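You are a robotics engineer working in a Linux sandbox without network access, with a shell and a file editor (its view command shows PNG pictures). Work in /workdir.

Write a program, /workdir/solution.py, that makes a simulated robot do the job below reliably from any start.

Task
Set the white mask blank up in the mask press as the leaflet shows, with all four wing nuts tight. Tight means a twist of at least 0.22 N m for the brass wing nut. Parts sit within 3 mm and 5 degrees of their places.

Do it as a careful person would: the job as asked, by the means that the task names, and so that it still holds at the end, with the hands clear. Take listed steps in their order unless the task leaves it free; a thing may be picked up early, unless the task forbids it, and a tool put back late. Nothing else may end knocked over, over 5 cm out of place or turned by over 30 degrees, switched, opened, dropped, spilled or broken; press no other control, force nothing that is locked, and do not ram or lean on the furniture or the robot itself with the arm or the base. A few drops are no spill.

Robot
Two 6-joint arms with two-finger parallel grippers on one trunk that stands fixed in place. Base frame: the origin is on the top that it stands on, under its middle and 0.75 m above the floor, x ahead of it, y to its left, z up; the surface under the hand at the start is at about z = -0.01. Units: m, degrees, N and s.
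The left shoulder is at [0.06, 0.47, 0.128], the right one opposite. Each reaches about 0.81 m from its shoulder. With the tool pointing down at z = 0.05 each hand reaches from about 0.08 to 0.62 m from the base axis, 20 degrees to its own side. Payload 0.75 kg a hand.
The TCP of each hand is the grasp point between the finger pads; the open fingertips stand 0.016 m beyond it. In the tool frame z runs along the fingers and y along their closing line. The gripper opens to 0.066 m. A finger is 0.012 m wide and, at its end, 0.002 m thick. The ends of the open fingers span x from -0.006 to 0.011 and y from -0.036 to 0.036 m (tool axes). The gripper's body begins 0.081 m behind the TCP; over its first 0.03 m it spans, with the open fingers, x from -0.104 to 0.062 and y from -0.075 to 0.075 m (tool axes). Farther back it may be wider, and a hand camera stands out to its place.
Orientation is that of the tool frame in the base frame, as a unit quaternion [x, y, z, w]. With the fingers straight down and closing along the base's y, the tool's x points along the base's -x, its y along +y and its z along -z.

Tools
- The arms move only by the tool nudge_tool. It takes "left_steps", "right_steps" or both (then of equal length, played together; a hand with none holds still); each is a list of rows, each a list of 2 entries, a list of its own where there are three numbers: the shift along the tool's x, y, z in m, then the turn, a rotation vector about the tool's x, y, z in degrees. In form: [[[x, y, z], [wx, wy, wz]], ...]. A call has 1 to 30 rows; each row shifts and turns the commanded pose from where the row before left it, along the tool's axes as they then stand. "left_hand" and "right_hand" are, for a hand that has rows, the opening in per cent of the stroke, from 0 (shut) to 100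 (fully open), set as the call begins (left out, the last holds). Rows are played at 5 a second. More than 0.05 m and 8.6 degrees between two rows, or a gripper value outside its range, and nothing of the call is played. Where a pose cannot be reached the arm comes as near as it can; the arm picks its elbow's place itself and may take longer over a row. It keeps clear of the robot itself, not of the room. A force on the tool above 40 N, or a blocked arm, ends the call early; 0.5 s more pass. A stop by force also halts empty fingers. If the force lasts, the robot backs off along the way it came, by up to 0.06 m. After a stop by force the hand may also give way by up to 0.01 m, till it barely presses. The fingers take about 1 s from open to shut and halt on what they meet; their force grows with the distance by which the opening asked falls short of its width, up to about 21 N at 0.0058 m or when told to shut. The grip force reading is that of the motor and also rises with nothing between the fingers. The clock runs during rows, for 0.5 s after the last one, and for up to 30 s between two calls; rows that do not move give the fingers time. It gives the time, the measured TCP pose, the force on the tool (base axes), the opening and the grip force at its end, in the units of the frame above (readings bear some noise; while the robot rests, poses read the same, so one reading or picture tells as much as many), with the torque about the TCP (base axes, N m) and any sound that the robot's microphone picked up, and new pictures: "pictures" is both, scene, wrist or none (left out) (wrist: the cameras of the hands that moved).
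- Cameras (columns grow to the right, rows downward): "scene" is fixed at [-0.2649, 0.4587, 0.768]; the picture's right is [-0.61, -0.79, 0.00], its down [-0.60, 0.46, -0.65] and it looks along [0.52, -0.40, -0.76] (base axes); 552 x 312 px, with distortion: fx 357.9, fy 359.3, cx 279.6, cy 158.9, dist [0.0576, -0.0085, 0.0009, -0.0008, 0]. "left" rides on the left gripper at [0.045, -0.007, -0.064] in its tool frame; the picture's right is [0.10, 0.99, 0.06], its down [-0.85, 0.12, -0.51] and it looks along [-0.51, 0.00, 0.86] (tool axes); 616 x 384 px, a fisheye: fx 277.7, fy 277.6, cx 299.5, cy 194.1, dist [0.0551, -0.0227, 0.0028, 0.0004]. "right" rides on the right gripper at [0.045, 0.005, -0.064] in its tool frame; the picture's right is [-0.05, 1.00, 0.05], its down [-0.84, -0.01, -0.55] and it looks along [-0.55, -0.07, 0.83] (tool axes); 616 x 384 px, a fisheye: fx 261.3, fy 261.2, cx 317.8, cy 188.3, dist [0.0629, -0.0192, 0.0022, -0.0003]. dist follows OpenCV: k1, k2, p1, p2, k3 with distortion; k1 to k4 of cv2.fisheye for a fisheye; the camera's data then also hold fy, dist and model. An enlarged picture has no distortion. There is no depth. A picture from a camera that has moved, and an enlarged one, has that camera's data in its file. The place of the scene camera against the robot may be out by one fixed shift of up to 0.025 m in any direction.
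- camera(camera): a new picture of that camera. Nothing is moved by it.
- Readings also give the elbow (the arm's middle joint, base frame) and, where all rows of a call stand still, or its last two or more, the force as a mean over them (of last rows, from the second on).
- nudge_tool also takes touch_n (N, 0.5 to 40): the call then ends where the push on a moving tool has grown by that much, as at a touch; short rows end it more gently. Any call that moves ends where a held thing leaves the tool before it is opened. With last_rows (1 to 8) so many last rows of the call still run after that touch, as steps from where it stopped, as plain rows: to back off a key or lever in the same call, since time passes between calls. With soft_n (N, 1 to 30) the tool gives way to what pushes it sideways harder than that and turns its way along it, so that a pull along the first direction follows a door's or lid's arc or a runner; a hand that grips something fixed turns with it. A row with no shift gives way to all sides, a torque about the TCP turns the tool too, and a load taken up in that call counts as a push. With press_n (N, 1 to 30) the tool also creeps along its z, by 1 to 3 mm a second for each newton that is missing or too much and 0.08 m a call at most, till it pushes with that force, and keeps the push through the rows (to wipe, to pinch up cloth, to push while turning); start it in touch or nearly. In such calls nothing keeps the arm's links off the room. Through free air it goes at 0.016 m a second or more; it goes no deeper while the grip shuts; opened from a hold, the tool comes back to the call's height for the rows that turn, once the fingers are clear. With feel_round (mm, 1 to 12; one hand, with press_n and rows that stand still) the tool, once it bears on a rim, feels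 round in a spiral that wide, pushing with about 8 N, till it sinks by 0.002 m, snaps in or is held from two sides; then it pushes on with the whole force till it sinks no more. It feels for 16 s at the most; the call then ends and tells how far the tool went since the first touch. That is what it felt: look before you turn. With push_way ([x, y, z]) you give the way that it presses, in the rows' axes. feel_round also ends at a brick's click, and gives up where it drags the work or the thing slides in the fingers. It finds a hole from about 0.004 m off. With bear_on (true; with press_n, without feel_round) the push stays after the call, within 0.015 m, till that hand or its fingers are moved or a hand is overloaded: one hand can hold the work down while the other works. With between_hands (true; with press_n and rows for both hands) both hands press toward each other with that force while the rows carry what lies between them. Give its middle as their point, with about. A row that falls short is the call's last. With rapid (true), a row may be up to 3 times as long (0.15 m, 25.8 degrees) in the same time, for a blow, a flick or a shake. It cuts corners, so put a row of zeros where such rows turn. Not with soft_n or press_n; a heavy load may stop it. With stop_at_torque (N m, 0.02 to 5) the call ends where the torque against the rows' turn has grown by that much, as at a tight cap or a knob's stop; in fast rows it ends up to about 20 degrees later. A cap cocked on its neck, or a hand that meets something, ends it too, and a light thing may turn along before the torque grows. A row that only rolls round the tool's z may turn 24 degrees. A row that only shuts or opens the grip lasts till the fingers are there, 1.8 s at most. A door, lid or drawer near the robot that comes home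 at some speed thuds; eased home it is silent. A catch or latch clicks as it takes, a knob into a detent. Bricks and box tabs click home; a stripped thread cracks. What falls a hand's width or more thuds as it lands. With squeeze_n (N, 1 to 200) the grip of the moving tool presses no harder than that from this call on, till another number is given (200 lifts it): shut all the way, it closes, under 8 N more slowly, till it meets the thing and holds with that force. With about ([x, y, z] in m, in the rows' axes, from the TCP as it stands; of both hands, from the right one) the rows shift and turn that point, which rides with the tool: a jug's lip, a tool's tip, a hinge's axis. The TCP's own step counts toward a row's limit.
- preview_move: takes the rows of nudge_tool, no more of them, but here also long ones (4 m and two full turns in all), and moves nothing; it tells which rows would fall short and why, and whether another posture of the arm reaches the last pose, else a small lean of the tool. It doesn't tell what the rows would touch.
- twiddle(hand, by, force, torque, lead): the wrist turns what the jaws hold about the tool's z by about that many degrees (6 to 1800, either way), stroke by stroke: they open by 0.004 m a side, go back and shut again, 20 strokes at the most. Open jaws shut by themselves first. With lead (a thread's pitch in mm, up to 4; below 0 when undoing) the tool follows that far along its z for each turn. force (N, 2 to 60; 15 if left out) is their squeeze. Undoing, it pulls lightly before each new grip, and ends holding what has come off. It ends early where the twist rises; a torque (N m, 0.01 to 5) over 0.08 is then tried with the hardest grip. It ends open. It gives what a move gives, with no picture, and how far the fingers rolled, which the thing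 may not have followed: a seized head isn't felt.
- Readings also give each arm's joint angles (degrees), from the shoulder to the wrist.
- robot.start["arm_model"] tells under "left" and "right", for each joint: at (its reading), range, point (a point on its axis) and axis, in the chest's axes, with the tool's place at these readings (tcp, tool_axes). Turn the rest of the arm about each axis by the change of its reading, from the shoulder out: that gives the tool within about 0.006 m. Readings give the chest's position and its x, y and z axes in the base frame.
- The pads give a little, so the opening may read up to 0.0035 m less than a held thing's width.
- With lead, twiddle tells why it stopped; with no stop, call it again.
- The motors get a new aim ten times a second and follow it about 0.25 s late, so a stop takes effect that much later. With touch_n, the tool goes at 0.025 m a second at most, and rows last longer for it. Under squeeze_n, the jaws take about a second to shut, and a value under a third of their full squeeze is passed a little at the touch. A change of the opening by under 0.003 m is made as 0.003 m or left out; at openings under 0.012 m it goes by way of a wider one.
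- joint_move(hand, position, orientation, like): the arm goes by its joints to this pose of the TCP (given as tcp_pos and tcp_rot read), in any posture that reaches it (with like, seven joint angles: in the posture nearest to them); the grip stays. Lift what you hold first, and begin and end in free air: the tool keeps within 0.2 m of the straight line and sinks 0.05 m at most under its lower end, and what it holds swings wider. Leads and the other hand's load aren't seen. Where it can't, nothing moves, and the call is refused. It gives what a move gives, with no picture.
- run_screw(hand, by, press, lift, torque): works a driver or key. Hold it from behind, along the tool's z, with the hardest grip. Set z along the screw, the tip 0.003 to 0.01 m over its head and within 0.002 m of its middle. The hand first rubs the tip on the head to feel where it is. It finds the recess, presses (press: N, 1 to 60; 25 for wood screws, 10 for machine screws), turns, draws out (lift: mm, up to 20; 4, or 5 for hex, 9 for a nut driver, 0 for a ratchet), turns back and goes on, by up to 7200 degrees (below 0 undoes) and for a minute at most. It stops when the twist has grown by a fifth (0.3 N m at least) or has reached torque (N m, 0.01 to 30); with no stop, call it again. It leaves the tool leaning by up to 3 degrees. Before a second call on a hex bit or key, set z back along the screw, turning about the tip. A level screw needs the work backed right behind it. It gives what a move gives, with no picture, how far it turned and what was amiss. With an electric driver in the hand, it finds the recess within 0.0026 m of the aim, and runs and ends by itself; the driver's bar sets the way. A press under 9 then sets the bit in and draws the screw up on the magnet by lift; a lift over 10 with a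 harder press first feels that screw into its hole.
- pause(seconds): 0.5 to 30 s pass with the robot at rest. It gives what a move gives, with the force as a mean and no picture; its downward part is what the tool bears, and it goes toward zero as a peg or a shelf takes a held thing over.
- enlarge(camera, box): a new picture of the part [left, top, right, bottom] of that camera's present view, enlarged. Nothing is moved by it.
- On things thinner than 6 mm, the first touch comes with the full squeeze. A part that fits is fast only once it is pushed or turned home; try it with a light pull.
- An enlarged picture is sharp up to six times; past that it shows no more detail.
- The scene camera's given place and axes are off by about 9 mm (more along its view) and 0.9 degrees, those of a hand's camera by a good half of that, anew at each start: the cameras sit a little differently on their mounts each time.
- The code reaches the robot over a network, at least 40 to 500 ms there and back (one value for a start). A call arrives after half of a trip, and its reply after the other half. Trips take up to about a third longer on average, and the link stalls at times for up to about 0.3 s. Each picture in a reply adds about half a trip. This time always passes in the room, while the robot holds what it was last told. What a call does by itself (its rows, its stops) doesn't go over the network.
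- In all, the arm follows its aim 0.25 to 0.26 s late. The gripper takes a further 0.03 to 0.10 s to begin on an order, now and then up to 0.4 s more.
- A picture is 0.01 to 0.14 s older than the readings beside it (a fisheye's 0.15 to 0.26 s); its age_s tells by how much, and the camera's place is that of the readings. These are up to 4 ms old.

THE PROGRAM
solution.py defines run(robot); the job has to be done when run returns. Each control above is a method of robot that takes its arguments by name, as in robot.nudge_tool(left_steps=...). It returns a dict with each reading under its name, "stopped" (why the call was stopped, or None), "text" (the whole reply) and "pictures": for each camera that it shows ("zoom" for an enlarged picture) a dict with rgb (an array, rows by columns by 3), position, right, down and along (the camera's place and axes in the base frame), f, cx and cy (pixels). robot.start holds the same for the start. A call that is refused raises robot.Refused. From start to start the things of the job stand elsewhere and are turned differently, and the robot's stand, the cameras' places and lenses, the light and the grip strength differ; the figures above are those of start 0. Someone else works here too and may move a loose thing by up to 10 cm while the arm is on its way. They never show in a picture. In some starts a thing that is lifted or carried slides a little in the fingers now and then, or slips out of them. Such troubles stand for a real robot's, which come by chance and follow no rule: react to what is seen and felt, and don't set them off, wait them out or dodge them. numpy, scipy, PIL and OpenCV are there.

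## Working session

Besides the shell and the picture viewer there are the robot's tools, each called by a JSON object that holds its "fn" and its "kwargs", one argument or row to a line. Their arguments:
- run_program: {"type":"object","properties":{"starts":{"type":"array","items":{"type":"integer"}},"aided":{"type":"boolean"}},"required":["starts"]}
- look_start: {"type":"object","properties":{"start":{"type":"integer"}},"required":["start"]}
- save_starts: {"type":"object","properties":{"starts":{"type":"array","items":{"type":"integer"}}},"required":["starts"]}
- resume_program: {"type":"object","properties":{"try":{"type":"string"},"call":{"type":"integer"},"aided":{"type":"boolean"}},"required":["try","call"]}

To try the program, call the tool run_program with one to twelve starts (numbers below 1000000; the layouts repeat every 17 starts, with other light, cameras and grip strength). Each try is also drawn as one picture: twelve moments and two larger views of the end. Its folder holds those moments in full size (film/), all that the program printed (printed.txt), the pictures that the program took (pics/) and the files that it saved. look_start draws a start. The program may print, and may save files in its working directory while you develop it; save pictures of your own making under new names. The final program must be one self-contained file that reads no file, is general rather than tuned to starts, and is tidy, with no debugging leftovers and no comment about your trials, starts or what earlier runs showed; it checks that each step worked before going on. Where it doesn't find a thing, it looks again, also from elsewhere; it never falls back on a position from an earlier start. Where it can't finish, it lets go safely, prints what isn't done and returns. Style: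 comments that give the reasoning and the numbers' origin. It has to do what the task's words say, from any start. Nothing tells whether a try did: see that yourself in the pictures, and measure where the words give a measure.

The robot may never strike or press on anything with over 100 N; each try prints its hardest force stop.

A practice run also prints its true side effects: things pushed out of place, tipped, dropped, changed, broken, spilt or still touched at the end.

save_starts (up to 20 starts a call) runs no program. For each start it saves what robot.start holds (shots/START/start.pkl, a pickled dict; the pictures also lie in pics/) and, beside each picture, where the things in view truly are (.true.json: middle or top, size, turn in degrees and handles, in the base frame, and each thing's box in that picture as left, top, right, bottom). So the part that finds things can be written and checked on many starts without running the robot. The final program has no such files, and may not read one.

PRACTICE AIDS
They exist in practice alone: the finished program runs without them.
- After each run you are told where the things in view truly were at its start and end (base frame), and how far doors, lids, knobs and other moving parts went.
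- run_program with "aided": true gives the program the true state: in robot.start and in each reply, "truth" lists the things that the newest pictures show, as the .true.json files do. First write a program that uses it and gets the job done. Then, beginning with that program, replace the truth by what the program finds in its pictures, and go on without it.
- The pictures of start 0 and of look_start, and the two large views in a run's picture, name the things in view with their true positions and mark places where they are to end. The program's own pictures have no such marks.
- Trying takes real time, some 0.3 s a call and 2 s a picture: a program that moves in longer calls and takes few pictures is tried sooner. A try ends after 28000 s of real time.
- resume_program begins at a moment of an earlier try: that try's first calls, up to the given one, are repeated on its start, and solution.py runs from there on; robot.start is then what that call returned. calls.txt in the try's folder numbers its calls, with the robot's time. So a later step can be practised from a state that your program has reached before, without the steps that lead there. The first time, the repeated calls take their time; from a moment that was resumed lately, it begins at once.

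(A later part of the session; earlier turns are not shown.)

```bash
cd /workdir && cat src/c_parts.py
```

```text
# ---------------------------------------------------------------------------
# The parts, as measured from pictures of a set whose base plate is 224 mm
# long; one common scale is found while the job runs. A part's origin is the
# middle of its underside, with x along the mask and y toward its brow.
# ---------------------------------------------------------------------------

PLATE_TOP, DOME_TOP, STUD_TOP = 15.55, 54.23, 107.64
PLATE_FOOT = -1.8                      # the plate's rounded edge hides its foot
BOARD = 8.5                            # thickness of the board under the press
DOME_RADIUS, MASK_RADIUS, MASK_TOP = 142.45, 144.5, 33.2
BLOCK_HEIGHT, MOULD_TOP, HANDLE_TOP = 51.25, 49.9, 69.75
BAR_HEIGHT, COLLAR_HEIGHT, HUB_HEIGHT, WINGSPAN = 11.4, 9.45, 9.48, 39.4
STUDS = oblong(152.28, 136.96)
EYES = [pose((side * 37.1, -3.84, 0), (0, 0, side * 10)) for side in (1, -1)]
EYE_RIMS = [apply(eye, at_height(almond(41.8, 19.45), 0))[:, :2] for eye in EYES]
HALF_TURN = turned(z=180)
DOWN = np.diag([-1.0, 1, -1, 1])       # the tool with its fingers straight down


def arch(x, top, radius):
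    return top - radius + np.sqrt(radius ** 2 - x ** 2)


def arched_rim(outline, top, radius, pitch):
    x = outline[:, 0]
    normal = np.column_stack([x, 0 * x, arch(x, radius, radius)]) / radius
    return rim(at_height(outline, arch(x, top, radius)), normal, pitch)


def press_shape():
    x = np.linspace(90.45, -90.45, 21)
    dome = np.vstack([np.column_stack([x, arch(x, DOME_TOP, DOME_RADIUS)]), [[x[-1], PLATE_TOP], [x[0], PLATE_TOP]]])
    shape = prism(oblong(224, 174.7), 0, PLATE_TOP, 6) + loft([upright(dome, y) for y in (51.47, -51.47)], 6)
    for outline in EYE_RIMS:
        shape += arched_rim(outline, DOME_TOP, DOME_RADIUS, 3)
    for stud in STUDS:
        rings = (7.2, 22), (7.2, STUD_TOP - 1.5), (5.8, STUD_TOP)
        shape += loft([at_height(circle(d, 12) + stud, z) for d, z in rings], 2.5)
        shape += Shape(solids=prism(circle(14.4, 8) + stud, PLATE_TOP, 22, 9).solids)
    return shape


def block_shape():
    end, body = almond(35.2, 13.3), almond(39.6, 17.9)
    rings = (end, 0), (body, 2.8), (body, BLOCK_HEIGHT - 2.8), (end, BLOCK_HEIGHT)
    return loft([at_height(*ring) for ring in rings], 2)


def mask_shape():
    half = np.array([(14, -31), (20, -31.8), (30, -36), (40, -40.4), (50, -41.5), (60, -39.5), (70, -33.5),
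                     (75, -27.5), (80, -19.5), (85, -14.5), (90.2, -11), (90.2, 44), (80, 39.3), (70, 36.7),
                     (60, 35), (50, 34), (40, 33.7), (30, 34), (20, 35.3), (10, 39.5), (5, 43), (0, 48.5)])
    edges = arched_rim(np.vstack([half, half[-2::-1] * [-1, 1]]), MASK_TOP, MASK_RADIUS, 4).edges
    on_nose = (abs(edges[:, 0, 0]) < 14) & (edges[:, 0, 1] < 0)     # it stands out of the arch
    slats = [[(x, y, arch(x, MASK_TOP, MASK_RADIUS) - z) for x in (a, a + 20) for y in (-39, 39) for z in (0, 2)]
             for a in range(-90, 90, 20)]
    nose = [(0, 10, MASK_TOP), (-12, -33, MASK_TOP), (12, -33, MASK_TOP), (0, -39, MASK_TOP + 11)]
    shape = Shape([edges[~on_nose]], slats + [nose])
    for outline in EYE_RIMS:
        shape += arched_rim(outline, MASK_TOP, MASK_RADIUS, 2)
    return shape


def mould_shape():
    body = prism(oblong(195.6, 102.5), 0, MOULD_TOP, 5)
    shape = Shape([body.edges[body.edges[:, 0, 2] > 1]], body.solids)   # the underside is hollow
    for outline in EYE_RIMS:
        shape += rim(at_height(outline, MOULD_TOP), UP, 2)
    return shape + prism(oblong(19.2, 43.75), MOULD_TOP, HANDLE_TOP, 3)


def bar_shape():
    shape = prism(oblong(18.9, 163.4), 0, BAR_HEIGHT, 3)
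    for y in (68.48, -68.48):
        shape += bore(9.2, BAR_HEIGHT).moved(shifted(y=y))
    return shape


def collar_shape():
    return prism(circle(18.07, 32), 0, COLLAR_HEIGHT, 1.5) + bore(8.53, COLLAR_HEIGHT)


def nut_shape():
    profile = np.array([(8.5, 1.8), (13.3, 3), (19.7, 11.3), (19.1, 18), (16.9, 20.3), (10.7, 19.7), (6.6, 9.4)])
    wing = loft([upright(profile, y) for y in (1.67, -1.67)], 1.5)
    return prism(circle(17.06, 32), 0, HUB_HEIGHT, 1.5) + bore(8.13, HUB_HEIGHT) + wing + wing.moved(HALF_TURN)


@lru_cache(64)
def finger_shape(opening):
    """Both fingers in the tool's frame; only the edges near their tips are straight."""
    tip = [(9.29, 0, 15.2), (9.29, 0.25, 15.2), (-1.26, 0.25, 15.2), (-1.26, 0, 15.2)]
    waist = [(23.6, 4.45, -30), (16.7, 23.3, -30), (-17.6, 23.3, -30), (-17.6, 4.45, -30)]
    root = [(x, y, z) for x in (-28, 29) for y in (6, 40) for z in (-45, -78)]
    shape = Shape()
    for side in (1, -1):
        tips, waists, roots = [(np.array(ring) + (0, opening / 2, 0)) * (1, side, 1) for ring in (tip, waist, root)]
        end = loft([waists[::side], tips[::side]], 1.2)
        shape += Shape([end.edges[end.edges[:, 0, 2] > -22]], end.solids + [np.vstack([waists, roots])])
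    return shape


def palm_shape(camera):
    """The rest of the hand: rail, motor, bracket (the task's bounds) and camera."""
    return (box((-32, -75, -111), (32, 75, -78)) + box((-45, -50, -200), (45, 50, -111))
            + box((-104, -30, -111), (-32, 30, -81)) + box((-120, -30, -150), (-32, 30, -111))
            + box(camera - (17, 17, 45), camera + (17, 17, 4)))


def leaflet_shape():
    """An A3 sheet that leans back on a foot, facing -x."""
    card = loft([upright(np.array([(-96, 0), (96, 0), (38, 265)]), y) for y in (210, -210)], 12)
    x, z = card.edges[:, 0, 0], card.edges[:, 0, 2]
    return Shape([card.edges[x + 96 - z * 134 / 265 < 1]], card.solids)


class Grip:
    """A way to hold a part: `pose` is the hand's in the part's frame.

    The point `pinch` of the tool comes to `point`; the fingers close along the
    part's y turned by `yaw`, and lean about that line by `pitch`."""

    def __init__(self, point, width, yaw=0, pitch=0, cost=0, fits=True, pinch=(4, 0, 13)):
        self.pose = shifted(*point) @ turned(z=yaw) @ DOWN @ turned(y=pitch) @ inv(shifted(*pinch))
        self.width, self.cost = width, cost + (pitch / 30) ** 2
        self.fits = fits               # whether the part may be put on the press like this


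class Kind:
    """A sort of part. `colour` is above 0 for its pixels, given logarithms of
    red, green and blue; `rests` are the ways it may lie, each with the angles to
    try; `twins` are the turns that leave it the same."""

    def __init__(self, name, count, shape, colour, rests, twins, grips, squeeze=200, spare=12):
        self.name, self.count, self.shape, self.colour, self.rests = name, count, shape, colour, rests
        self.twins, self.round = [about(shape.middle, twin[:3, :3]) for twin in twins], len(twins) > 10
        self.grips, self.squeeze, self.spare = sorted(grips, key=lambda grip: grip.cost), squeeze, spare
        self.cell = float(np.clip(shape.radius / 45, 0.45, 1.5))     # mm, for sweeps

    def resting(self, place, floor):
        """The poses that it may have on a floor, with its middle over a place."""
        return [standing(self.shape, turned(z=yaw) @ rest, place, floor) for rest, yaws in self.rests for yaw in yaws]


def make_kinds(scale):
    """The six sorts of part, in the leaflet's order."""
    same, flip = np.eye(4), turned(x=180)
    leans = range(-60, 61, 10)

    def sized(shape):
        return shape.moved(same, scale)

    def grips(point, width, pitches=leans, **more):
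        return [Grip(np.multiply(point, scale), width * scale, pitch=pitch, **more) for pitch in pitches]

    block = Kind("eye block", 2, sized(block_shape()), lambda r, g, b: r - g - np.maximum(0.36, g - b + 0.2),
                 [(same, range(0, 180, 6)), (turned(x=90), range(0, 180, 6))],
                 [same, HALF_TURN, flip, flip @ HALF_TURN],
                 grips((0, 0, 42.5), 17.9, range(-20, 21, 10)) + grips((0, 0, 45), 17.9, cost=1)
                 + grips((0, 0, 44), 39.6, yaw=90, cost=3) + grips((0, 0, 34), 39.6, range(-90, 91, 10), yaw=90, cost=2, fits=False))
    # The mask is wider than the jaws: they take the bridge of its nose through
    # both eyes, where these are as wide as a fingertip, and press it lightly.
    mask = Kind("mask", 1, sized(mask_shape()), None, [(same, range(0, 360, 5))], [same],
                [grip for yaw in (90, -90) for grip in grips((0, -6.3, 28), 46, range(-30, 31, 10), yaw=yaw)],
                squeeze=8, spare=14)
    mould = Kind("top mould", 1, sized(mould_shape()), None, [(same, range(0, 360, 4))], [same],
                 [grip for yaw, width, cost in ((90, 19.2, 0), (-90, 19.2, 0), (0, 43.75, 2), (180, 43.75, 2))
                  for grip in grips((0, 0, 57), width, range(-40, 41, 10), yaw=yaw, cost=cost)])
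    bar = Kind("clamp bar", 2, sized(bar_shape()), lambda r, g, b: b - np.maximum(r + 0.3, g + 0.1),
               [(same, range(0, 180, 2))], [same, HALF_TURN, flip, flip @ HALF_TURN],
               grips((0, 0, 4.5), 18.9, (-10, 0, 10), yaw=90) + grips((0, 0, 7), 18.9, yaw=90, cost=1))
    collar = Kind("collar", 4, sized(collar_shape()), lambda r, g, b: -0.4 - np.maximum(r, b),
                  [(same, [0]), (turned(x=90), range(0, 180, 12)), (turned(x=35), range(0, 360, 24))],
                  [turned(z=yaw) @ side for yaw in range(0, 360, 15) for side in (same, flip)],
                  grips((0, 0, 4.5), 18.07) + grips((0, 0, 7), 18.07, cost=1))
    nut = Kind("wing nut", 4, sized(nut_shape()), lambda r, g, b: g - b - np.maximum(0.36, r - g + 0.1),
               [(same, range(0, 180, 8)), (turned(x=121), range(0, 360, 10)), (turned(y=37), range(0, 360, 12))],
               [same, HALF_TURN],
               grips((0, 0, 14), WINGSPAN, yaw=90, pinch=(3, 0, 7))
               + grips((0, 0, 13), WINGSPAN, yaw=90, cost=2)
               + [grip for side in (1, -1) for grip in grips((0, 0, 11.5), WINGSPAN, side * np.arange(60, 101, 10),
                                                             yaw=90, pinch=(4 - 2 * side, 0, 13), fits=False)]
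               + [grip for yaw in (-20, 0, 20) for grip in grips((0, 0, 6), 17.06, yaw=yaw, cost=1)])
    return block, mask, mould, bar, collar, nut
```

```bash
cd /workdir && cat src/h_plan.py
```

```text
# ---------------------------------------------------------------------------
# Planning: which arm takes which part, how, and where to. A part that lies
# wrongly or on the wrong side is first set down upright on a free spot.
# ---------------------------------------------------------------------------

Hold = namedtuple("Hold", "cost twin opening")
Move = namedtuple("Move", "cost arm grip source take target leave")


class Site:
    """A pose where a part is taken or let go, which the hand reaches from `rise` mm straight above."""

    def __init__(self, scene, kind, T, rise=40.0, thing=None, seat=None):
        self.scene, self.kind, self.pose, self.rise, self.thing, self.seat = scene, kind, T, rise, thing, seat
        self.holds = {}
        part = Thing(kind.shape, T)
        self.floor = scene.level if seat else part.low[2]
        self.obstacles = scene.obstacles(thing)
        if scene.off_board(part.middle) > (0 if self.floor < scene.level - BOARD / 2 else 10):
            self.obstacles.append(Thing(scene.board.shape, shifted(z=self.floor + BOARD - scene.level) @ scene.board.pose))

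    def hold(self, arm, grip):
        """The best way for an arm to have the part here in a grip, or None."""
        if (arm, grip) not in self.holds:
            best = None
            efforts = [(self.effort(arm, self.pose @ twin @ grip.pose), twin) for twin in self.kind.twins]
            for effort, twin in sorted(efforts, key=lambda item: item[0]):
                for narrowing in (1, 2):
                    if effort + 3 * (narrowing - 1) < (best.cost if best else np.inf):
                        opening = min(STROKE, grip.width + self.kind.spare / narrowing)
                        cost = effort + 3 * (narrowing - 1) + self.crowding(arm, self.pose @ twin @ grip.pose, opening)
                        best = Hold(cost, twin, opening) if cost < (best.cost if best else np.inf) else best
            self.holds[arm, grip] = best
        return self.holds[arm, grip]

    def effort(self, arm, hand):
        """A cost for leaning, for joints near their ends and for what has failed before."""
        lean = angle_between(hand[:3, 2], -UP)
        if lean > 65 or (slack := arm.slack(hand)) < 2 or arm.slack(shifted(z=self.rise) @ hand) < 0:
            return np.inf
        failures = sum(max(apart(hand, failed)) < 16 for failed in self.scene.failures)
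        return (lean / 40) ** 2 + (hand[2, 1] / 0.15) ** 2 + 25 / (slack + 3) + failures ** 3

    def crowding(self, arm, hand, opening):
        """A cost for coming near other things on the way down."""
        cost = 0
        for height in np.linspace(0, self.rise, 3):
            fingers, palm = (Thing(shape, shifted(z=height) @ hand) for shape in (finger_shape(round(opening)), arm.palm))
            if fingers.low[2] < self.floor + 1 or palm.low[2] < self.scene.level + 3:
                return np.inf
            room = min(fingers.gap(self.obstacles, 7) - 1, palm.gap(self.obstacles, 19) / 2 - 3.5)
            if room < 0:
                return np.inf
            cost = max(cost, (6 - room) ** 2 / 6)
        for fixture in self.scene.fixtures:
            if min(Thing(shape, hand).gap([fixture], 40) for shape in (finger_shape(STROKE), arm.palm)) < 40:
                if not arm.allows(shifted(*3 * unit((fixture.pose - hand)[:2, 3])) @ hand):
                    return np.inf
        return cost


def best_move(arms, sources, targets, bound=np.inf):
    best = None
    for grip, arm, target in itertools.product(sources[0].kind.grips, arms, targets):
        if grip.cost < bound and (grip.fits or not target.seat):
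            for source in sources:
                take = source.hold(arm, grip)
                leave = take and grip.cost + take.cost < bound and target.hold(arm, grip)
                if leave and (cost := grip.cost + take.cost + leave.cost) < bound:
                    best, bound = Move(cost, arm, grip, source, take, target, leave), cost
    return best


def free_poses(scene, thing, attitudes, wish):
    """Poses for a part on level, free floor, sorted by a cost of their place."""
    shape, others = thing.shape, scene.obstacles(thing)
    places = [np.array([x, y, 0.0]) for x in range(110, 460, 25) for y in range(-375, 376, 25)]
    for place in sorted(places, key=wish):
        outside = scene.off_board(place) > 0
        for attitude in attitudes:
            part = Thing(shape, standing(shape, attitude, place, scene.level - BOARD * outside))
            foot = part.corners[part.corners[:, 2] < part.low[2] + 4]
            edge = scene.off_board(foot)
            if (edge.min() > 12 if outside else edge.max() < -8) and part.gap(others, 20) >= 20:
                yield part.pose


def relay(scene, source, targets):
    """The best move to a free spot where the part stands upright and can go on to the press."""
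    kind, thing = source.kind, source.thing
    takers = [arm for arm in scene.arms if any(t.hold(arm, g) for t in targets for g in kind.grips[:8] if g.fits)]
    givers = [arm for arm in scene.arms if any(source.hold(arm, grip) for grip in kind.grips)]
    if not givers or not takers:
        return None

    def wish(place):                   # an arm works best some 0.38 m from its shoulder
        return norm(place - thing.middle) / 400 + sum(
            min((norm((place - arm.shoulder)[:2]) - 380) ** 2 for arm in arms) / 100 ** 2 for arms in (givers, takers))

    best, bound = None, np.inf
    uprights = [turned(z=yaw) for yaw in ((0,) if kind.round else (0, 60, 120))]
    for count, T in enumerate(free_poses(scene, thing, uprights, wish)):
        if count >= (12 if best else 90):
            break
        onward = best_move(takers, [Site(scene, kind, T, thing=thing)], targets, bound)
        if onward:
            # A nut or collar that is let go leaning by this much still falls upright.
            leans = (0, 20, -20, 35, -35) if kind.shape.radius < 25 and tilt(source.pose) > 60 else (0,)
            poses = [standing(kind.shape, T @ turned(x=lean), T[:3, 3], T[2, 3]) for lean in leans]
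            move = best_move(givers, [source], [Site(scene, kind, P, thing=thing) for P in poses], bound - onward.cost)
            if move:
                bound = move.cost + onward.cost
                best = move._replace(cost=bound)
    return best


def fetch(scene, source, targets):
    """For a part that is hemmed in: a move that keeps its attitude, to where a relay can take it up."""
    kind, thing = source.kind, source.thing
    attitudes = [turned(z=yaw) @ thing.pose for yaw in range(0, 360, 45)]
    others = scene.obstacles(thing)

    def wish(place):                   # as much room all round as there is
        return norm(place - thing.middle) / 5 - min(
            other.shape.clearance(apply(other.back, [place + 60 * UP]), 170).item() for other in others)

    if any(source.hold(arm, grip) for arm in scene.arms for grip in kind.grips):
        for T in itertools.islice(free_poses(scene, thing, attitudes, wish), 40):
            stop = Site(scene, kind, T, thing=thing)
            if (move := best_move(scene.arms, [source], [stop])) and relay(scene, stop, targets):
                return move
    return None


def plan(scene, kind, seats):
    """The next move toward filling one of the seats, or None."""
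    things = [thing for thing in scene.loose if thing.kind is kind]
    in_the_way = [thing for thing in things if thing.low[2] > scene.level + PLATE_TOP / 2 and thing.gap([scene.press]) < 25]
    sources = [Site(scene, kind, thing.pose, thing=thing) for thing in in_the_way or things]
    targets = [Site(scene, kind, seat.at(seat.release + 2), seat.clear - seat.release, seat=seat) for seat in seats]
    if not sources:
        return None
    move = best_move(scene.arms, sources, targets)
    if not move or move.cost > 11:     # awkward enough for a second move to pay
        moves = [move and move._replace(cost=move.cost - 5), *(relay(scene, source, targets) for source in sources)]
        move = min(filter(None, moves), key=lambda move: move.cost, default=None)
    for source in sources:
        move = move or fetch(scene, source, targets)
    if move: note('PLAN', kind.name, move.arm.name, move.cost, 'from', move.source.thing.middle.round(), 'to', ps(move.target.pose), 'seat' if move.target.seat else 'RELAY', 'w', move.grip.width, 'lean', angle_between(move.grip.pose[:3, 2], -UP), move.take.cost, move.leave.cost)  #dev
    return move
```

```bash
cd /workdir && cat src/i_nuts.py; cat exp/x10.py
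```

```text
# ---------------------------------------------------------------------------
# Turning a wing nut. A pinch slips at not much more than the twist that is
# asked for, so the fingers stand on both sides of the wings and push them
# round like a fork, half a turn at a time.
# ---------------------------------------------------------------------------

PITCH = 1.25                           # of an M8 thread
THREAD = 5.2                           # a nut that is slipped on stops this far over its collar
LASH = 20                              # degrees of roll before the fingers meet the wings
TWIST = 0.42                           # N m by the motor; its gears may lose a quarter, and 0.22 are asked for


class Wrench:
    """An arm at work on one nut."""

    def __init__(self, scene, seat):
        self.scene, self.seat, self.nut = scene, seat, seat.part
        self.fork = Grip((0, 0, 11 * scene.scale), 18 * scene.scale, yaw=-13, pinch=(0, 0, 15))
        self.turned, self.tight = 0.0, False
        self.idle = [0.16]             # N m that the wrist reads while the nut runs freely
        _, self.arm, self.end = max(((self.merit(arm, end), arm, end) for arm in scene.arms for end in range(80, 161, 10)),
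                                    key=lambda choice: choice[0])

    def merit(self, arm, end):
        """How well an arm does strokes that end at this roll: the hand's bracket swings wide."""
        hands = [self.hand(arm, roll) for roll in np.linspace(end - 250, end, 11)]
        slack = min(map(arm.slack, hands))
        return slack if slack < 0 else min(slack, 25) + 4 * min(Thing(arm.palm, hand).gap(self.scene.obstacles()) for hand in hands)

    def hand(self, arm, roll):
        """The hand with the wrist's axis on the nut, at a roll of the wrist."""
        hand = self.nut.pose @ self.fork.pose
        return hand @ turned(z=roll - arm.side * arm.joints_for(hand)[5])

    @property
    def start(self):
        """The roll at which the fork goes over the wings, 70 to 250 degrees before the strokes' end."""
        wings = self.arm.side * self.arm.joints_for(self.nut.pose @ self.fork.pose)[5]
        return self.end - 70 - (self.end - 70 - wings) % 180

    def sight(self):
        """Measures where the nut is and how its wings stand."""
        nut = self.nut
        view = self.arm.zoom(nut.corners, 40)
        T = sweep(view, nut.shape, spun(nut.pose, nut.shape.middle, range(-90, 90, 5)), 10, nut.kind.cell)[0][1]
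        fit = Fit([view], nut.shape, T, 2, (3, 3, 1.5, 0.05, 0.05, 5))
        show('nut', view, nut.shape, fit)  #dev
        note('  nut at', step_of(inv(self.seat.at()) @ fit.pose)[:3], 'off', heading((nut.back @ fit.pose)[:3, 0]))  #dev
        if fit.score < 0.6:
            raise Trouble("a wing nut is not seen on its stud")
        self.turned -= heading((nut.back @ fit.pose)[:3, 0])
        nut.put(fit.pose)

    def engage(self, offset):
        """Puts the fork over the wings, with the nut `offset` along the tool's x."""
        arm = self.arm
        arm.roll(self.start - arm.rolled)
        goal = self.hand(arm, self.start) @ shifted(-offset)
        note('  engage miss', step_of(inv(goal) @ arm.hand))  #dev
        if norm((inv(goal) @ arm.hand)[:3, 3] * (1, 1, 0.6)) > 1.8:
            arm.settle(goal, 1.2, 5)
            arm.relax()
        arm.grip(self.fork.width)

    def release(self, rolled):
        """Opens the fork, and sees how far the nut has followed a roll."""
        angle = max(rolled - LASH, 0)
        self.turned += angle
        self.nut.put(self.nut.pose @ pose(-UP * PITCH * angle / 360, -UP * angle))
        self.arm.grip(WINGSPAN * self.scene.scale + 14)
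        self.sight()

    def stroke(self, angle, pace):
        """Runs the nut on by up to half a turn; gives whether it is still free."""
        arm = self.arm
        self.engage(0)
        start = arm.rolled
        free = arm.roll(min(min(angle, 180) + LASH, self.end - start), pace, stop_at_torque=0.2)
        note('NUT stroke', arm.rolled - start, arm.opening, arm.reading('wrist_force'), arm.reading('wrist_torque'))  #dev
        if free:
            self.idle.append(arm.reading("wrist_torque")[2])
        self.release(arm.rolled - start)
        if not free:
            arm.anchor()
        return free

    def pull_up(self):
        """Raises the twist in small steps; gives whether it came to TWIST."""
        arm, twist = self.arm, 0.0
        self.engage(4)                 # the fingers' middle, so that both wings are pushed alike
        start = arm.rolled
        arm.roll(LASH - 5)
        out = []  #dev
        while twist < TWIST and arm.rolled < min(start + 85, self.end + 8):
            arm.roll(np.clip((TWIST - twist) / 0.04, 2.5, 10))       # the twist grows by up to 0.02 N m a degree
            twist = arm.reading("wrist_torque")[2] - np.median(self.idle)
            out.append(f'{arm.rolled - start:.0f}:{twist:.2f}')  #dev
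        before = self.turned  #dev
        w, F = arm.opening, arm.reading('wrist_force')  #dev
        self.release(arm.rolled - start)
        note('NUT pull', ' '.join(out), 'w', w, F, 'turned', self.turned - before, self.turned / 360)  #dev
        return twist >= TWIST

    def turn(self, total, pace):
        """Turns the nut till it is tight or has come to `total` degrees since it was slipped on."""
        scene, arm = self.scene, self.arm
        arm.grip(STROKE)
        scene.travel(arm, arm.raised(self.hand(arm, self.start), self.nut.high[2] + 40))
        scene.track_press(arm.glance())
        self.sight()
        arm.slide(shifted(z=2) @ self.hand(arm, self.start), 8)
        free = not self.tight
        while free and total - self.turned > 15:
            free = self.stroke(total - self.turned, pace)
        self.tight = not free and self.pull_up()
        arm.slide(arm.raised(arm.hand, self.nut.high[2] + 40), 8)
        scene.track_press(arm.glance())
def x10(robot):
    global TWIST
    j = Job(robot); j.do()
    for TWIST in (0.6, 0.8, 1.0):
        for w in j.wrenches[:2]:
            P = j.scene.press.pose; w.turn(w.turned + 180, 12); note('NUT over', TWIST, step_of(inv(P) @ j.scene.press.pose))
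run = devrun(x10)
```

```bash
cd /workdir && cat src/j_job.py
```

```text
# ---------------------------------------------------------------------------
# The job.
# ---------------------------------------------------------------------------

class Seat:
    """A part's place on the press. Heights are over that place: at `entry` the
    part first meets what guides it, at `release` the fingers let go, and from
    `clear` up it may move sideways."""

    def __init__(self, scene, kind, T, entry, release, clear):
        self.scene, self.kind, self.local = scene, kind, pose(T[:3, 3] * scene.scale, T[:3, :3])
        self.entry, self.release, self.clear = np.multiply((entry, release, clear), scene.scale)
        self.guided = 0.6 * self.release + 0.4 * self.entry       # from here down it cannot but slide home
        self.part = None

    def at(self, height=0.0):
        return self.scene.press.pose @ shifted(z=height) @ self.local


def make_seats(scene):
    """The leaflet's steps, each a list of seats."""
    block, mask, mould, bar, collar, nut = scene.kinds
    block_z, mask_z, mould_z = 17.2, 23.0, 24.3
    bar_z = mould_z + MOULD_TOP
    collar_z = bar_z + BAR_HEIGHT
    nut_z = collar_z + COLLAR_HEIGHT

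    def on_studs(kind, places, z, release):
        return [Seat(scene, kind, shifted(*place, z), STUD_TOP - z, release, STUD_TOP - z + 14) for place in places]

    return [[Seat(scene, block, shifted(z=block_z) @ eye, 35.4, 4, 58) for eye in EYES],
            [Seat(scene, mask, shifted(z=mask_z), 26.2, 20.5, 60)],
            [Seat(scene, mould, shifted(z=mould_z), 23, 0.5, 98)],
            on_studs(bar, STUDS[:2] * (1, 0), bar_z, 2),
            on_studs(collar, STUDS, collar_z, 3),
            on_studs(nut, STUDS, nut_z + THREAD, 1)]


class Job:
    def __init__(self, robot):
        self.robot, self.scene = robot, Scene(robot)
        self.last_seen = None          # where the part in work was last known to be
        self.taken_at = None           # the hand's pose as it gripped that part
        self.unchecked = None          # the arm and seat of the last insertion, till it has been looked at

    def examine(self, arm, thing, earlier=()):
        """Measures a loose part from where the hand is; someone may have moved it."""
        scene, kind = self.scene, thing.kind
        view, others = arm.zoom(thing.corners, 30), scene.hiders(thing)
        if earlier:
            fit = Fit([view], kind.shape, thing.pose, 2, (3, 3, 3, 3, 3, 5), others)
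            show('near', view, kind.shape, fit, others)  #dev
            fit = fit.score > 0.55 and Fit([*earlier, view], kind.shape, fit.pose, 1, (3, 3, 3, 3, 3, 5), others)
        else:
            poses = [shifted(z=z) @ T for z in (0, -4, 4) for T in spun(thing.pose, kind.shape.middle, (0, -2, 2))]
            fit = scene.recognise(view, kind, poses, 12, others, least=0.62)
        if not fit:
            scene.loose.remove(thing)
            self.last_seen = thing.middle
            raise Trouble(f"the {kind.name} is no longer where it was")
        note('  examine', apply(fit.pose, kind.shape.middle) - thing.middle, fit.score, ps(fit.pose))  #dev
        thing.put(fit.pose)
        return view

    def pick(self, move):
        scene, arm, thing = self.scene, move.arm, move.source.thing
        kind = thing.kind

        def hand(height=0.0):
            return shifted(z=height) @ thing.pose @ move.take.twin @ move.grip.pose

        over = thing.high[2] - Thing(finger_shape(round(move.take.opening)), hand()).low[2] + 6
        arm.grip(move.take.opening)
        scene.travel(arm, arm.raised(hand(), hand()[2, 3] + over + 25 + 0.9 * kind.shape.radius))
        view = self.examine(arm, thing)
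        arm.settle(hand(over), 1.5)
        self.examine(arm, thing, [view])
        arm.slide(hand(2), 8)
        arm.settle(hand(), 0.9, 5)
        if apart(arm.hand, hand())[0] > 3.5:
            raise Trouble(f"the fingers did not get round the {kind.name}")
        arm.grip(0, kind.squeeze)
        note('gripped', arm.opening, move.grip.width, float(arm.reading('gripper_force')))  #dev
        scene.loose.remove(thing)
        self.last_seen, self.taken_at = thing.middle, arm.hand
        # The jaws centre the part between them; along them it stays where it was seen.
        seen, planned = inv(arm.hand) @ thing.pose @ move.take.twin, inv(move.grip.pose)
        arm.held = Thing(kind.shape, shifted(y=(apply(planned, kind.shape.middle) - apply(seen, kind.shape.middle))[1]) @ seen, kind)
        arm.slide(hand(move.source.rise), 8)
        if abs(arm.opening + 1.5 - move.grip.width) > 6 or not scene.track_held(arm.glance()):
            raise Trouble(f"the {kind.name} is not held properly")

    def holding(self, move, T):
        """The hand pose that brings the held part to pose T, as it sits in the fingers now."""
        held = move.arm.held
        hand = T @ move.leave.twin @ held.back
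        if held.kind.round:            # it may be turned any way
            planned = T @ move.leave.twin @ move.grip.pose
            hand = about(T[:3, 3], UP * (heading(planned[:3, 1]) - heading(hand[:3, 1]))) @ hand
        return hand

    def let_go(self, move, rise):
        arm = move.arm
        thing = Thing(arm.held.shape, arm.hand @ arm.held.pose, arm.held.kind)
        arm.grip(move.leave.opening)
        arm.held, self.last_seen = None, thing.middle
        arm.slide(arm.raised(arm.hand, arm.hand[2, 3] + rise), 8)
        return thing

    def set_down(self, move):
        scene, arm, T = self.scene, move.arm, move.target.pose
        scene.travel(arm, self.holding(move, shifted(z=30) @ T))
        arm.settle(self.holding(move, shifted(z=6) @ T), 2)
        arm.slide(self.holding(move, shifted(z=-1.5) @ T), 3, free=False)
        thing = self.let_go(move, 75)
        kind = thing.kind
        view = arm.zoom(thing.corners, 50)
        scene.enlist(kind, scene.recognise(view, kind, kind.resting(thing.middle, thing.low[2]), 20, scene.hiders()))

    def measure(self, move):
        """Sees the held part and the press in one picture; gives how far the part is over its seat."""
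        view = move.arm.glance()
        if not self.scene.track_held(view):
            raise Trouble(f"the {move.source.kind.name} has slipped")
        self.scene.track_press(view)
        return self.height(move)

    def bring(self, move):
        """Carries the part to just over its seat, measuring twice on the way down."""
        arm, seat = move.arm, move.target.seat
        self.scene.travel(arm, self.holding(move, seat.at(seat.clear)))
        for height, within in ((6, 1.5), (2.5, 0.6)):
            self.measure(move)
            arm.settle(self.holding(move, seat.at(seat.entry + height)), within)

    def height(self, move):
        """How far the held part is over its seat."""
        return (inv(move.target.seat.at()) @ move.arm.hand @ move.arm.held.pose @ inv(move.leave.twin))[2, 3]

    def lower(self, move):
        """Lowers the part in short steps. The soft arm presses with only a few
        newtons where it catches, and small sidesteps then find the way in."""
        arm, seat = move.arm, move.target.seat
        sidesteps = [(0, 0), (0, 0), *circle(1.6, 4), *circle(3.4, 6)]
        caught, reached = 0, self.height(move)
        while reached > seat.release + 1.2 and caught < (len(sidesteps) if reached > seat.guided else 3):
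            aim = max(reached - (4 if reached > seat.entry - 5 else 9), seat.release - (caught > 0))
            arm.slide(self.holding(move, shifted(*sidesteps[caught]) @ seat.at(aim)), 3, free=False)
            note('  lower', aim, (inv(seat.at()) @ arm.hand @ arm.held.pose @ inv(move.leave.twin))[:3, 3], arm.reading('wrist_force'))  #dev
            caught = 0 if self.height(move) < reached - 1 else caught + 1
            reached = min(reached, self.height(move))

    def insert(self, move):
        """The part is let go only once it is seen to be in: it might have slid up in the fingers instead."""
        arm, seat = move.arm, move.target.seat
        for _ in range(3):
            self.bring(move)
            self.lower(move)
            if self.measure(move) < seat.guided:
                self.let_go(move, 70)
                return
            note('TROUBLE not in', self.height(move))  #dev
            arm.slide(shifted(z=seat.clear - self.height(move)) @ arm.hand, 5)
        raise Trouble(f"the {seat.kind.name} does not go in")

    def check_seated(self, arm, seat):
        """Looks, from up to three sides, whether a part sits in the seat as the task asks."""
        scene, kind = self.scene, seat.kind
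        thing = Thing(kind.shape, seat.at(), kind)
        scene.fitted.append(thing)
        for roll in (None, 70, -70):
            with contextlib.suppress(Trouble):
                scene.visit(arm, thing.middle, 130 + kind.shape.radius, roll)
                view, others = arm.zoom([thing.middle], 200), scene.hiders(thing)
                scene.track_press(view)
                fit = Fit([view], kind.shape, thing.pose, 3, (0.7, 0.7, 4, 2, 2, 2), others)
                show('seated', view, thing.shape, fit, others)  #dev
                note('SEATED', seat.kind.name, step_of(inv(seat.at()) @ fit.pose), fit.score)  #dev
                distance, angle = apart(*(T @ pose(kind.shape.middle) for T in (fit.pose, thing.pose)))
                if fit.score > 0.6 and scene.plausible(view, kind, fit, others) > 0.3 and distance < 3 and angle < 5:
                    seat.part = thing
                    return
        scene.fitted.remove(thing)

    def recover(self):
        """After a trouble: puts back what is still held, and draws the hands up."""
        scene = self.scene
        for arm in scene.arms:
            if arm.held and arm.opening < 2:
                self.last_seen, arm.held = arm.hand[:3, 3], None
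            if arm.hand[2, 3] < 170:
                arm.slide(arm.raised(arm.hand, arm.hand[2, 3] + 45), 6, free=False)
                arm.anchor()
            if arm.held:
                scene.travel(arm, arm.raised(self.taken_at, self.taken_at[2, 3] + 40))
                arm.slide(shifted(z=2) @ self.taken_at, 5, free=False)
                arm.grip(arm.opening + 12)
                self.last_seen, arm.held = arm.hand[:3, 3], None
                arm.slide(arm.raised(arm.hand, arm.hand[2, 3] + 60), 8)
            arm.grip(STROKE)
        scene.refind_press()

    def carry_out(self, move):
        scene, seat = self.scene, move.target.seat
        site, hold = move.source, move.take
        try:
            self.pick(move)
            site, hold = move.target, move.leave
            if seat:
                self.insert(move)
            else:
                self.set_down(move)
        except Trouble:
            scene.failures.append(site.pose @ hold.twin @ move.grip.pose)
            raise
        finally:
            self.unchecked = site.seat and (move.arm, seat)

    def persist(self, work, troubles):
        """Does a piece of work, which takes up where it left off after each of so many troubles."""
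        for attempt in itertools.count():
            try:
                if attempt:
                    self.recover()
                return work()
            except (Trouble, self.robot.Refused) as trouble:
                note('TROUBLE', trouble)  #dev
                if attempt == troubles:
                    raise

    def fill(self, seats):
        """Does one step of the leaflet."""
        scene, kind = self.scene, seats[0].kind
        for _ in range(5 * len(seats) + 1):
            if self.unchecked:         # even a part that slipped out may have fallen into its seat
                self.check_seated(*self.unchecked)
                self.unchecked = None
                checkpoint(self)  #dev
            if all(seat.part for seat in seats):
                return
            scene.search([kind], self.last_seen)
            if not (move := plan(scene, kind, [seat for seat in seats if not seat.part])):
                scene.loose = [thing for thing in scene.loose if thing.kind is not kind]
                raise Trouble(f"no {kind.name} was found within reach")
            self.carry_out(move)
        raise Trouble(f"the {kind.name} does not stay in its place")

    def tighten(self, wrenches):
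        """Crosswise and by turns, as one nut alone only tilts its bar. Each one that
        is pulled up shifts the load on the others, so it ends with a round in
        which every nut takes the full twist and hardly turns."""
        for wrench in wrenches:
            if wrench.turned < 4 * 360 and not wrench.tight:
                wrench.turn(360 * (THREAD * self.scene.scale + 0.3) / PITCH, 23)
        firm = 0
        for wrench in wrenches * 10:
            before = wrench.turned
            wrench.turn(before + 180, 12)
            firm = wrench.tight * (firm + 1 if wrench.turned - before < 12 else 1)
            if firm == len(wrenches):
                return
        raise Trouble("the wing nuts do not all come tight")

    def do(self):
        scene = self.scene
        scene.survey()
        checkpoint(self)  #dev
        for seats in make_seats(scene):
            self.persist(lambda: self.fill(seats), 6 + 3 * len(seats))
        wrenches = [Wrench(scene, seats[k]) for k in (0, 2, 1, 3)]
        self.wrenches = wrenches  #dev
        self.persist(lambda: self.tighten(wrenches), 8)
        for arm in scene.arms:
            scene.park(arm)
```

```bash
cd /workdir && cat src/e_arm.py src/f_calibration.py
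```

```text
# ---------------------------------------------------------------------------
# An arm. "Read" poses are what the motors tell; "hand" poses are where the
# tool truly is, that is, after the joint offsets that the calibration finds.
# ---------------------------------------------------------------------------

STROKE = 66.0
STILL = [[0, 0, 0], [0, 0, 0]]


class Trouble(Exception):
    """A step did not work out."""


def spin(axis, degrees):
    """A rotation about x, y or z (0, 1, 2); quicker than the general form."""
    c, s = math.cos(math.radians(degrees)), math.sin(math.radians(degrees))
    return np.array([[[1, 0, 0], [0, c, -s], [0, s, c]],
                     [[c, 0, s], [0, 1, 0], [-s, 0, c]],
                     [[c, -s, 0], [s, c, 0], [0, 0, 1]]][axis])


def row_of(T):
    return [(T[:3, 3] / 1000).tolist(), rotvec(T).tolist()]


def camera_pose(picture):
    axes = np.column_stack([picture["right"], picture["down"], picture["along"]])
    return pose(1000 * np.array(picture["position"]), Rotation.from_matrix(axes).as_matrix())


class Arm:
    def __init__(self, robot, name):
        self.robot, self.name, self.reply = robot, name, robot.start
        model = robot.start["arm_model"][name]
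        shoulder, elbow, wrist = 1000 * np.array(model["point"])[[1, 3, 5]]
        self.side = np.sign(model["axis"][0][2])
        self.shoulder = shoulder + np.round(1000 * np.array(robot.start["chest position"]))
        self.upper, self.fore = norm(elbow - shoulder), norm(wrist - elbow)
        self.tool = norm(1000 * np.array(model["tcp"]) - wrist)
        outward = spin(2, self.side * model["at"][0])[:, 0]
        self.crook = heading([(elbow - shoulder)[2], (elbow - shoulder) @ outward]) - model["at"][1]
        self.limits = np.delete(model["range"], 2, 0).T          # the third joint is a dummy
        picture = robot.start["pictures"][name]
        self.given_mount = inv(self.read) @ camera_pose(picture)
        self.offsets, self.stand, self.mount = np.zeros(6), np.eye(4), self.given_mount
        self.palm = palm_shape(self.given_mount[:3, 3])
        self.wide = View(self, picture)
        self.home = shifted(280, self.shoulder[1], 220) @ DOWN
        self.command = None            # the pose that the robot's rows go on from
        self.trim = np.zeros((2, 6))   # learnt lag of each joint, going down and going up
        self.tint = np.zeros(3)        # how its camera shows white
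        self.held = None               # a Thing, with its pose in the hand

    # Readings.

    def reading(self, key):
        return np.array(self.reply[f"{self.name}_{key}"])

    @property
    def read(self):
        return pose(1000 * self.reading("tcp_pos"), Rotation.from_quat(self.reading("tcp_rot")).as_matrix())

    @property
    def opening(self):
        return 1000 * float(self.reading("width"))

    @property
    def joints(self):
        return self.inverse(self.read)

    @property
    def hand(self):
        return self.hand_at(self.joints)

    @property
    def rolled(self):
        return self.side * self.joints[5]

    def joints_at(self, picture):
        """A picture's pose has one more digit than the other readings."""
        return self.inverse(camera_pose(picture) @ inv(self.given_mount))

    # Kinematics.

    def forward(self, q):
        base = spin(2, self.side * q[0])
        fore = base @ spin(1, q[1] + q[2] - 90)
        tool = fore @ spin(0, self.side * q[3]) @ spin(1, q[4]) @ spin(0, self.side * q[5]) @ spin(1, 90)
        wrist = self.shoulder + self.upper * base @ spin(1, q[1] + self.crook)[:, 2] + self.fore * fore[:, 0]
        return pose(wrist + self.tool * tool[:, 2], tool)

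    def inverse(self, T):
        """The joints for a read pose, elbow up; too far away, the arm comes out straight."""
        wrist = T[:3, 3] - self.tool * T[:3, 2] - self.shoulder
        far = (wrist @ wrist - self.upper ** 2 - self.fore ** 2) / (2 * self.upper * self.fore)
        bend = math.acos(min(1, max(-1, far)))
        lift = heading([self.upper + self.fore * math.cos(bend), self.fore * math.sin(bend)])
        q2 = heading([wrist[2], math.hypot(*wrist[:2])]) - lift - self.crook
        q3 = math.degrees(bend) + self.crook
        M = (spin(2, heading(wrist)) @ spin(1, q2 + q3 - 90)).T @ T[:3, :3] @ spin(1, -90)
        q4, q6 = heading([-M[2, 0], M[1, 0]]), heading([M[0, 2], M[0, 1]])
        q5 = heading([M[0, 0], math.hypot(M[1, 0], M[2, 0])])
        return np.array([self.side * heading(wrist), q2, q3, self.side * q4, q5, self.side * q6])

    def burden(self, q):
        """The weight's lever on each joint, in m, taking the arm as one mass in the hand."""
        elbow = self.upper * math.sin(math.radians(q[1] + self.crook))
        fore = spin(1, q[1] + q[2] - 90)
        rolled = fore @ spin(0, self.side * q[3])
        lever = np.cross(rolled @ spin(1, q[4])[:, 0], -UP) * self.tool / 3
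        outer = 0.8 * self.fore * fore[0, 0] + lever[1]
        return np.array([0, 1.3 * elbow + outer, outer, self.side * lever @ fore[:, 0], lever @ rolled[:, 1], 0]) / 1000

    def hand_at(self, q):
        return self.stand @ self.forward(q + self.offsets)

    def joints_for(self, hand):
        return self.inverse(inv(self.stand) @ hand) - self.offsets

    def slack(self, hand):
        """By how many degrees a pose keeps off joint limits, a straight elbow and a straight wrist."""
        q = self.joints_for(hand)
        return min(*(q - self.limits[0] - 3), *(self.limits[1] - q - 3), q[2] - self.crook - 12, q[4] - 12)

    def raised(self, hand, height):
        """A pose lifted to at least this height, and drawn in as far as that takes."""
        if height <= hand[2, 3]:
            return hand
        hand = shifted(z=height - hand[2, 3]) @ hand
        wrist = apply(hand, (0, 0, -self.tool)) - self.shoulder
        excess = norm(wrist[:2]) - math.sqrt((0.98 * (self.upper + self.fore)) ** 2 - wrist[2] ** 2)
        return shifted(*-max(excess, 0) * unit(wrist[:2])) @ hand

    def allows(self, hand):
        """Asks the robot whether it would go to a pose, as it keeps its own distance from its body."""
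        corners = [self.joints, *map(self.joints_for, (self.home, self.raised(hand, 170), hand))]
        poses = [self.command] + [self.forward(q) for a, b in zip(corners, corners[1:]) for q in np.linspace(a, b, 5)[1:]]
        rows = [row_of(inv(a) @ b) for a, b in zip(poses, poses[1:])]
        return "body" not in self.robot.preview_move(**{f"{self.name}_steps": rows})["text"]

    # Motion.

    def aim(self, q, way):
        """The command that brings the joints to q when they move `way` (-1 to 1).

        They sag in step with their burden and trail by their friction, which
        at the shoulder alone makes up to 16 mm between going up and down."""
        burden = self.burden(q)
        sag = -np.array([0, 2.2, 2.7, 2.0, 2.0, 0]) * burden
        friction = np.array([0.22, 0.25, 0.15, 0.06, 0.1, 0.35]) + 0.75 * abs(burden)
        return q + sag + friction * way + (self.trim[0] * (1 - way) + self.trim[1] * (1 + way)) / 2

    def anchor(self):
        """Rows are relative; this move on the spot tells what they are relative to."""
        self.command = self.forward(self.aim(self.joints, 0))
        self.reply = self.robot.joint_move(
            hand=self.name, position=(self.command[:3, 3] / 1000).tolist(), like=self.reading("joint angles").tolist(),
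            orientation=Rotation.from_matrix(self.command[:3, :3]).as_quat().tolist())

    def play(self, rows, **options):
        """Plays rows; gives whether all of them ran."""
        self.reply = self.robot.nudge_tool(**{f"{self.name}_steps": rows}, **options)
        if self.reply["stopped"] or "short" in self.reply["text"]:
            print('   !! stop', self.reply["stopped"], [l for l in self.reply["text"].split('\n') if 'short' in l])  #dev
            self.command = self.forward(self.aim(self.joints, 0))
            return False
        for shift, turn in rows:
            self.command = self.command @ pose(1000 * np.array(shift), turn)
        return True

    def rows_along(self, path, pace):
        """Rows through a list of joint vectors, at `pace` mm and 7.5 degrees a row at most."""
        rows, at, command = [], self.joints, self.command
        for goal in path:
            way = np.clip((goal - at) / 0.08, -1, 1)
            coarse = [self.forward(q) for q in np.linspace(at, goal, 7)]
            count = math.ceil(6 * max(max(np.divide(apart(*pair), (pace, 7.5))) for pair in zip(coarse, coarse[1:])))
            for q in np.linspace(at, goal, max(count, 1) + 1)[1:]:
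                following = self.forward(self.aim(q, way))
                parts = math.ceil(max(np.divide(apart(command, following), (49, 8.5))) + 1e-9)
                for share in range(parts, 0, -1):
                    step = stepped(step_of(inv(command) @ blend(command, following, 1 / share)))
                    rows.append(row_of(step))
                    command = command @ step
            at = goal
        return rows, way

    def follow(self, path, pace=30.0, free=True, **options):
        """Moves through joint vectors. In `free` air, what is left over trims later moves."""
        rows, way = self.rows_along(path, pace)
        for first in range(0, len(rows), 30):
            if not self.play(rows[first:first + 30], **options):
                raise Trouble(f"the {self.name} arm was stopped")
        STOPS.append((self.name, free, self.held is not None, path[-1], way, self.inverse(self.command), self.joints, len(rows)))  #dev
        if free:
            self.trim += 0.4 * np.clip(path[-1] - self.joints, -0.8, 0.8) * np.array([1.3 - way, 1.3 + way]) / 2.3

    def line(self, goal):
        """The joint vectors along a straight way to a hand pose."""
        count = math.ceil(max(np.divide(apart(self.hand, goal), (15, 8))) + 1e-9)
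        return [self.joints_for(blend(self.hand, goal, k / count)) for k in range(1, count + 1)]

    def slide(self, goal, pace=15.0, free=True):
        if self.slack(goal) < -2:
            raise Trouble(f"the {self.name} arm does not reach")
        self.follow(self.line(goal), pace, free)

    def settle(self, goal, within=0.6, tries=8):
        """Each move ends some 0.7 mm off by chance, so go again till it is near enough."""
        for n in range(tries):
            self.slide(goal)
            miss = apply(self.hand, (0, 0, 15)) - apply(goal, (0, 0, 15))
            if norm(miss * (1, 1, 0.6)) < within:
                break
        note('settle', n + 1, miss)  #dev

    def relax(self):
        """Takes the friction's allowance out of the command, which would make the hand creep on."""
        self.play([row_of(inv(self.command) @ self.forward(self.aim(self.joints, 0)))])

    def roll(self, angle, pace=23.0, **options):
        """Turns the wrist alone; clockwise, seen from above, is positive."""
        count = math.ceil(abs(angle) / pace + 1e-9)
        return self.play([[[0, 0, 0], [0, 0, angle / count]]] * count, **options)

    def grip(self, opening, squeeze=200):
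        """Sets the jaws and gives them the time to get there."""
        rows = [STILL] * (2 + int(abs(opening - self.opening) / 12) + 4 * (squeeze < 200))
        self.play(rows, **{f"{self.name}_hand": float(np.clip(100 * opening / STROKE, 0, 100))}, squeeze_n=squeeze)

    # Pictures.

    def look(self):
        """The whole fisheye picture; a row of rest first, as pictures are up to 0.26 s old."""
        self.play([STILL], pictures="wrist")
        return View(self, self.reply["pictures"][self.name])

    def zoom(self, points, margin=12):
        """An enlarged picture of the square that holds the points, as far as it can."""
        self.play([STILL])
        size = self.wide.size
        pixels = self.wide.pixels(apply(inv(self.hand @ self.mount), points)).clip(0, size)
        half = int(np.clip(np.ptp(pixels, axis=0).max() / 2 + margin, 52, size[1] / 2))
        x, y = np.clip((pixels.min(0) + pixels.max(0)) / 2, half, size - half).astype(int).tolist()
        reply = self.robot.enlarge(camera=self.name, box=[x - half, y - half, x + half, y + half])
        return View(self, reply["pictures"]["zoom"])

    def glance(self):
        """A picture of the fingertips and all round them."""
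        return self.zoom([self.hand[:3, 3]], 200)
# ---------------------------------------------------------------------------
# Calibration. The hands are degrees off their readings, and the fits have
# under 1 mm to spare. Pictures of the press from many sides give the arms'
# errors, the cameras' mounts, the parts' scale and the press's pose together.
# ---------------------------------------------------------------------------

class Calibration:
    # Expected errors of one arm: joint offsets, how its base stands, camera mount.
    ARM_SPREAD = [1, 1, 1, 3, 2, 4] + [1, 1, 1, 0.6, 0.6, 0.01] + [5, 5, 9, 0.5, 0.5, 0.5]

    def __init__(self, arms):
        self.arms, self.sightings = arms, []
        self.first_guess = np.eye(4)
        # The state: both arms, the scale in per cent, a step of the press.
        self.prior = np.diag(1 / np.square(2 * self.ARM_SPREAD + [4] + [40, 40, 25, 0.4, 0.4, 10]))
        self.use(np.zeros(len(self.prior)))

    def use(self, state):
        self.state = state
        for arm, (offsets, stand, mount) in zip(self.arms, state[:36].reshape(2, 3, 6)):
            arm.offsets, arm.mount = offsets, arm.given_mount @ stepped(mount)
            arm.stand = pose(stand[:3]) @ about(arm.shoulder * (1, 1, 0.5), stand[3:])
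        self.scale, self.press = 1 + state[36] / 100, self.first_guess @ stepped(state[37:])

    def add(self, view, fit, scale):
        """Takes in a fit of the press's model, which had the given scale."""
        covariance = np.linalg.inv(fit.information + np.diag([0.01] * 3 + [0.1] * 3))
        camera = inv(fit.pose @ stepped(covariance @ fit.pull)) @ view.camera
        # The camera strays from the arm's model by about 0.12 mm and 0.04 degrees.
        lever = np.vstack([np.radians(np.cross(camera[:3, 3], np.eye(3))).T, np.eye(3)])
        covariance += np.diag([0.12 ** 2] * 3 + [0] * 3) + 0.04 ** 2 * lever @ lever.T
        self.sightings.append((view.arm, view.joints, scale, camera, np.linalg.cholesky(np.linalg.inv(covariance)).T))
        self.solve()

    def misfits(self, state):
        self.use(state)
        misfits = []
        for arm, joints, scale, camera, weight in self.sightings:
            expected = inv(arm.hand_at(joints) @ arm.mount) @ self.press
            expected[:3, 3] *= scale / self.scale      # a model that is too large is seen too far away
            misfits.append(weight @ step_of(camera @ expected))
        return np.array(misfits)

    def solve(self):
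        """Gauss-Newton steps; a sighting that stays far off the rest loses its weight."""
        state = self.state
        for _ in range(2):
            misfit = self.misfits(state).ravel()
            slope = np.array([self.misfits(state + 0.01 * e).ravel() - misfit for e in np.eye(len(state))]).T / 0.01
            trust = np.ones(len(misfit))
            for _ in range(6):
                step = -np.linalg.solve(self.prior + slope.T * trust @ slope, self.prior @ state + slope.T @ (trust * misfit))
                self.strain = norm((misfit + slope @ step).reshape(-1, 6), axis=1)
                trust = np.repeat(1 / (1 + (self.strain / 5) ** 2), 6)
            state = state + step
        self.use(state)
```

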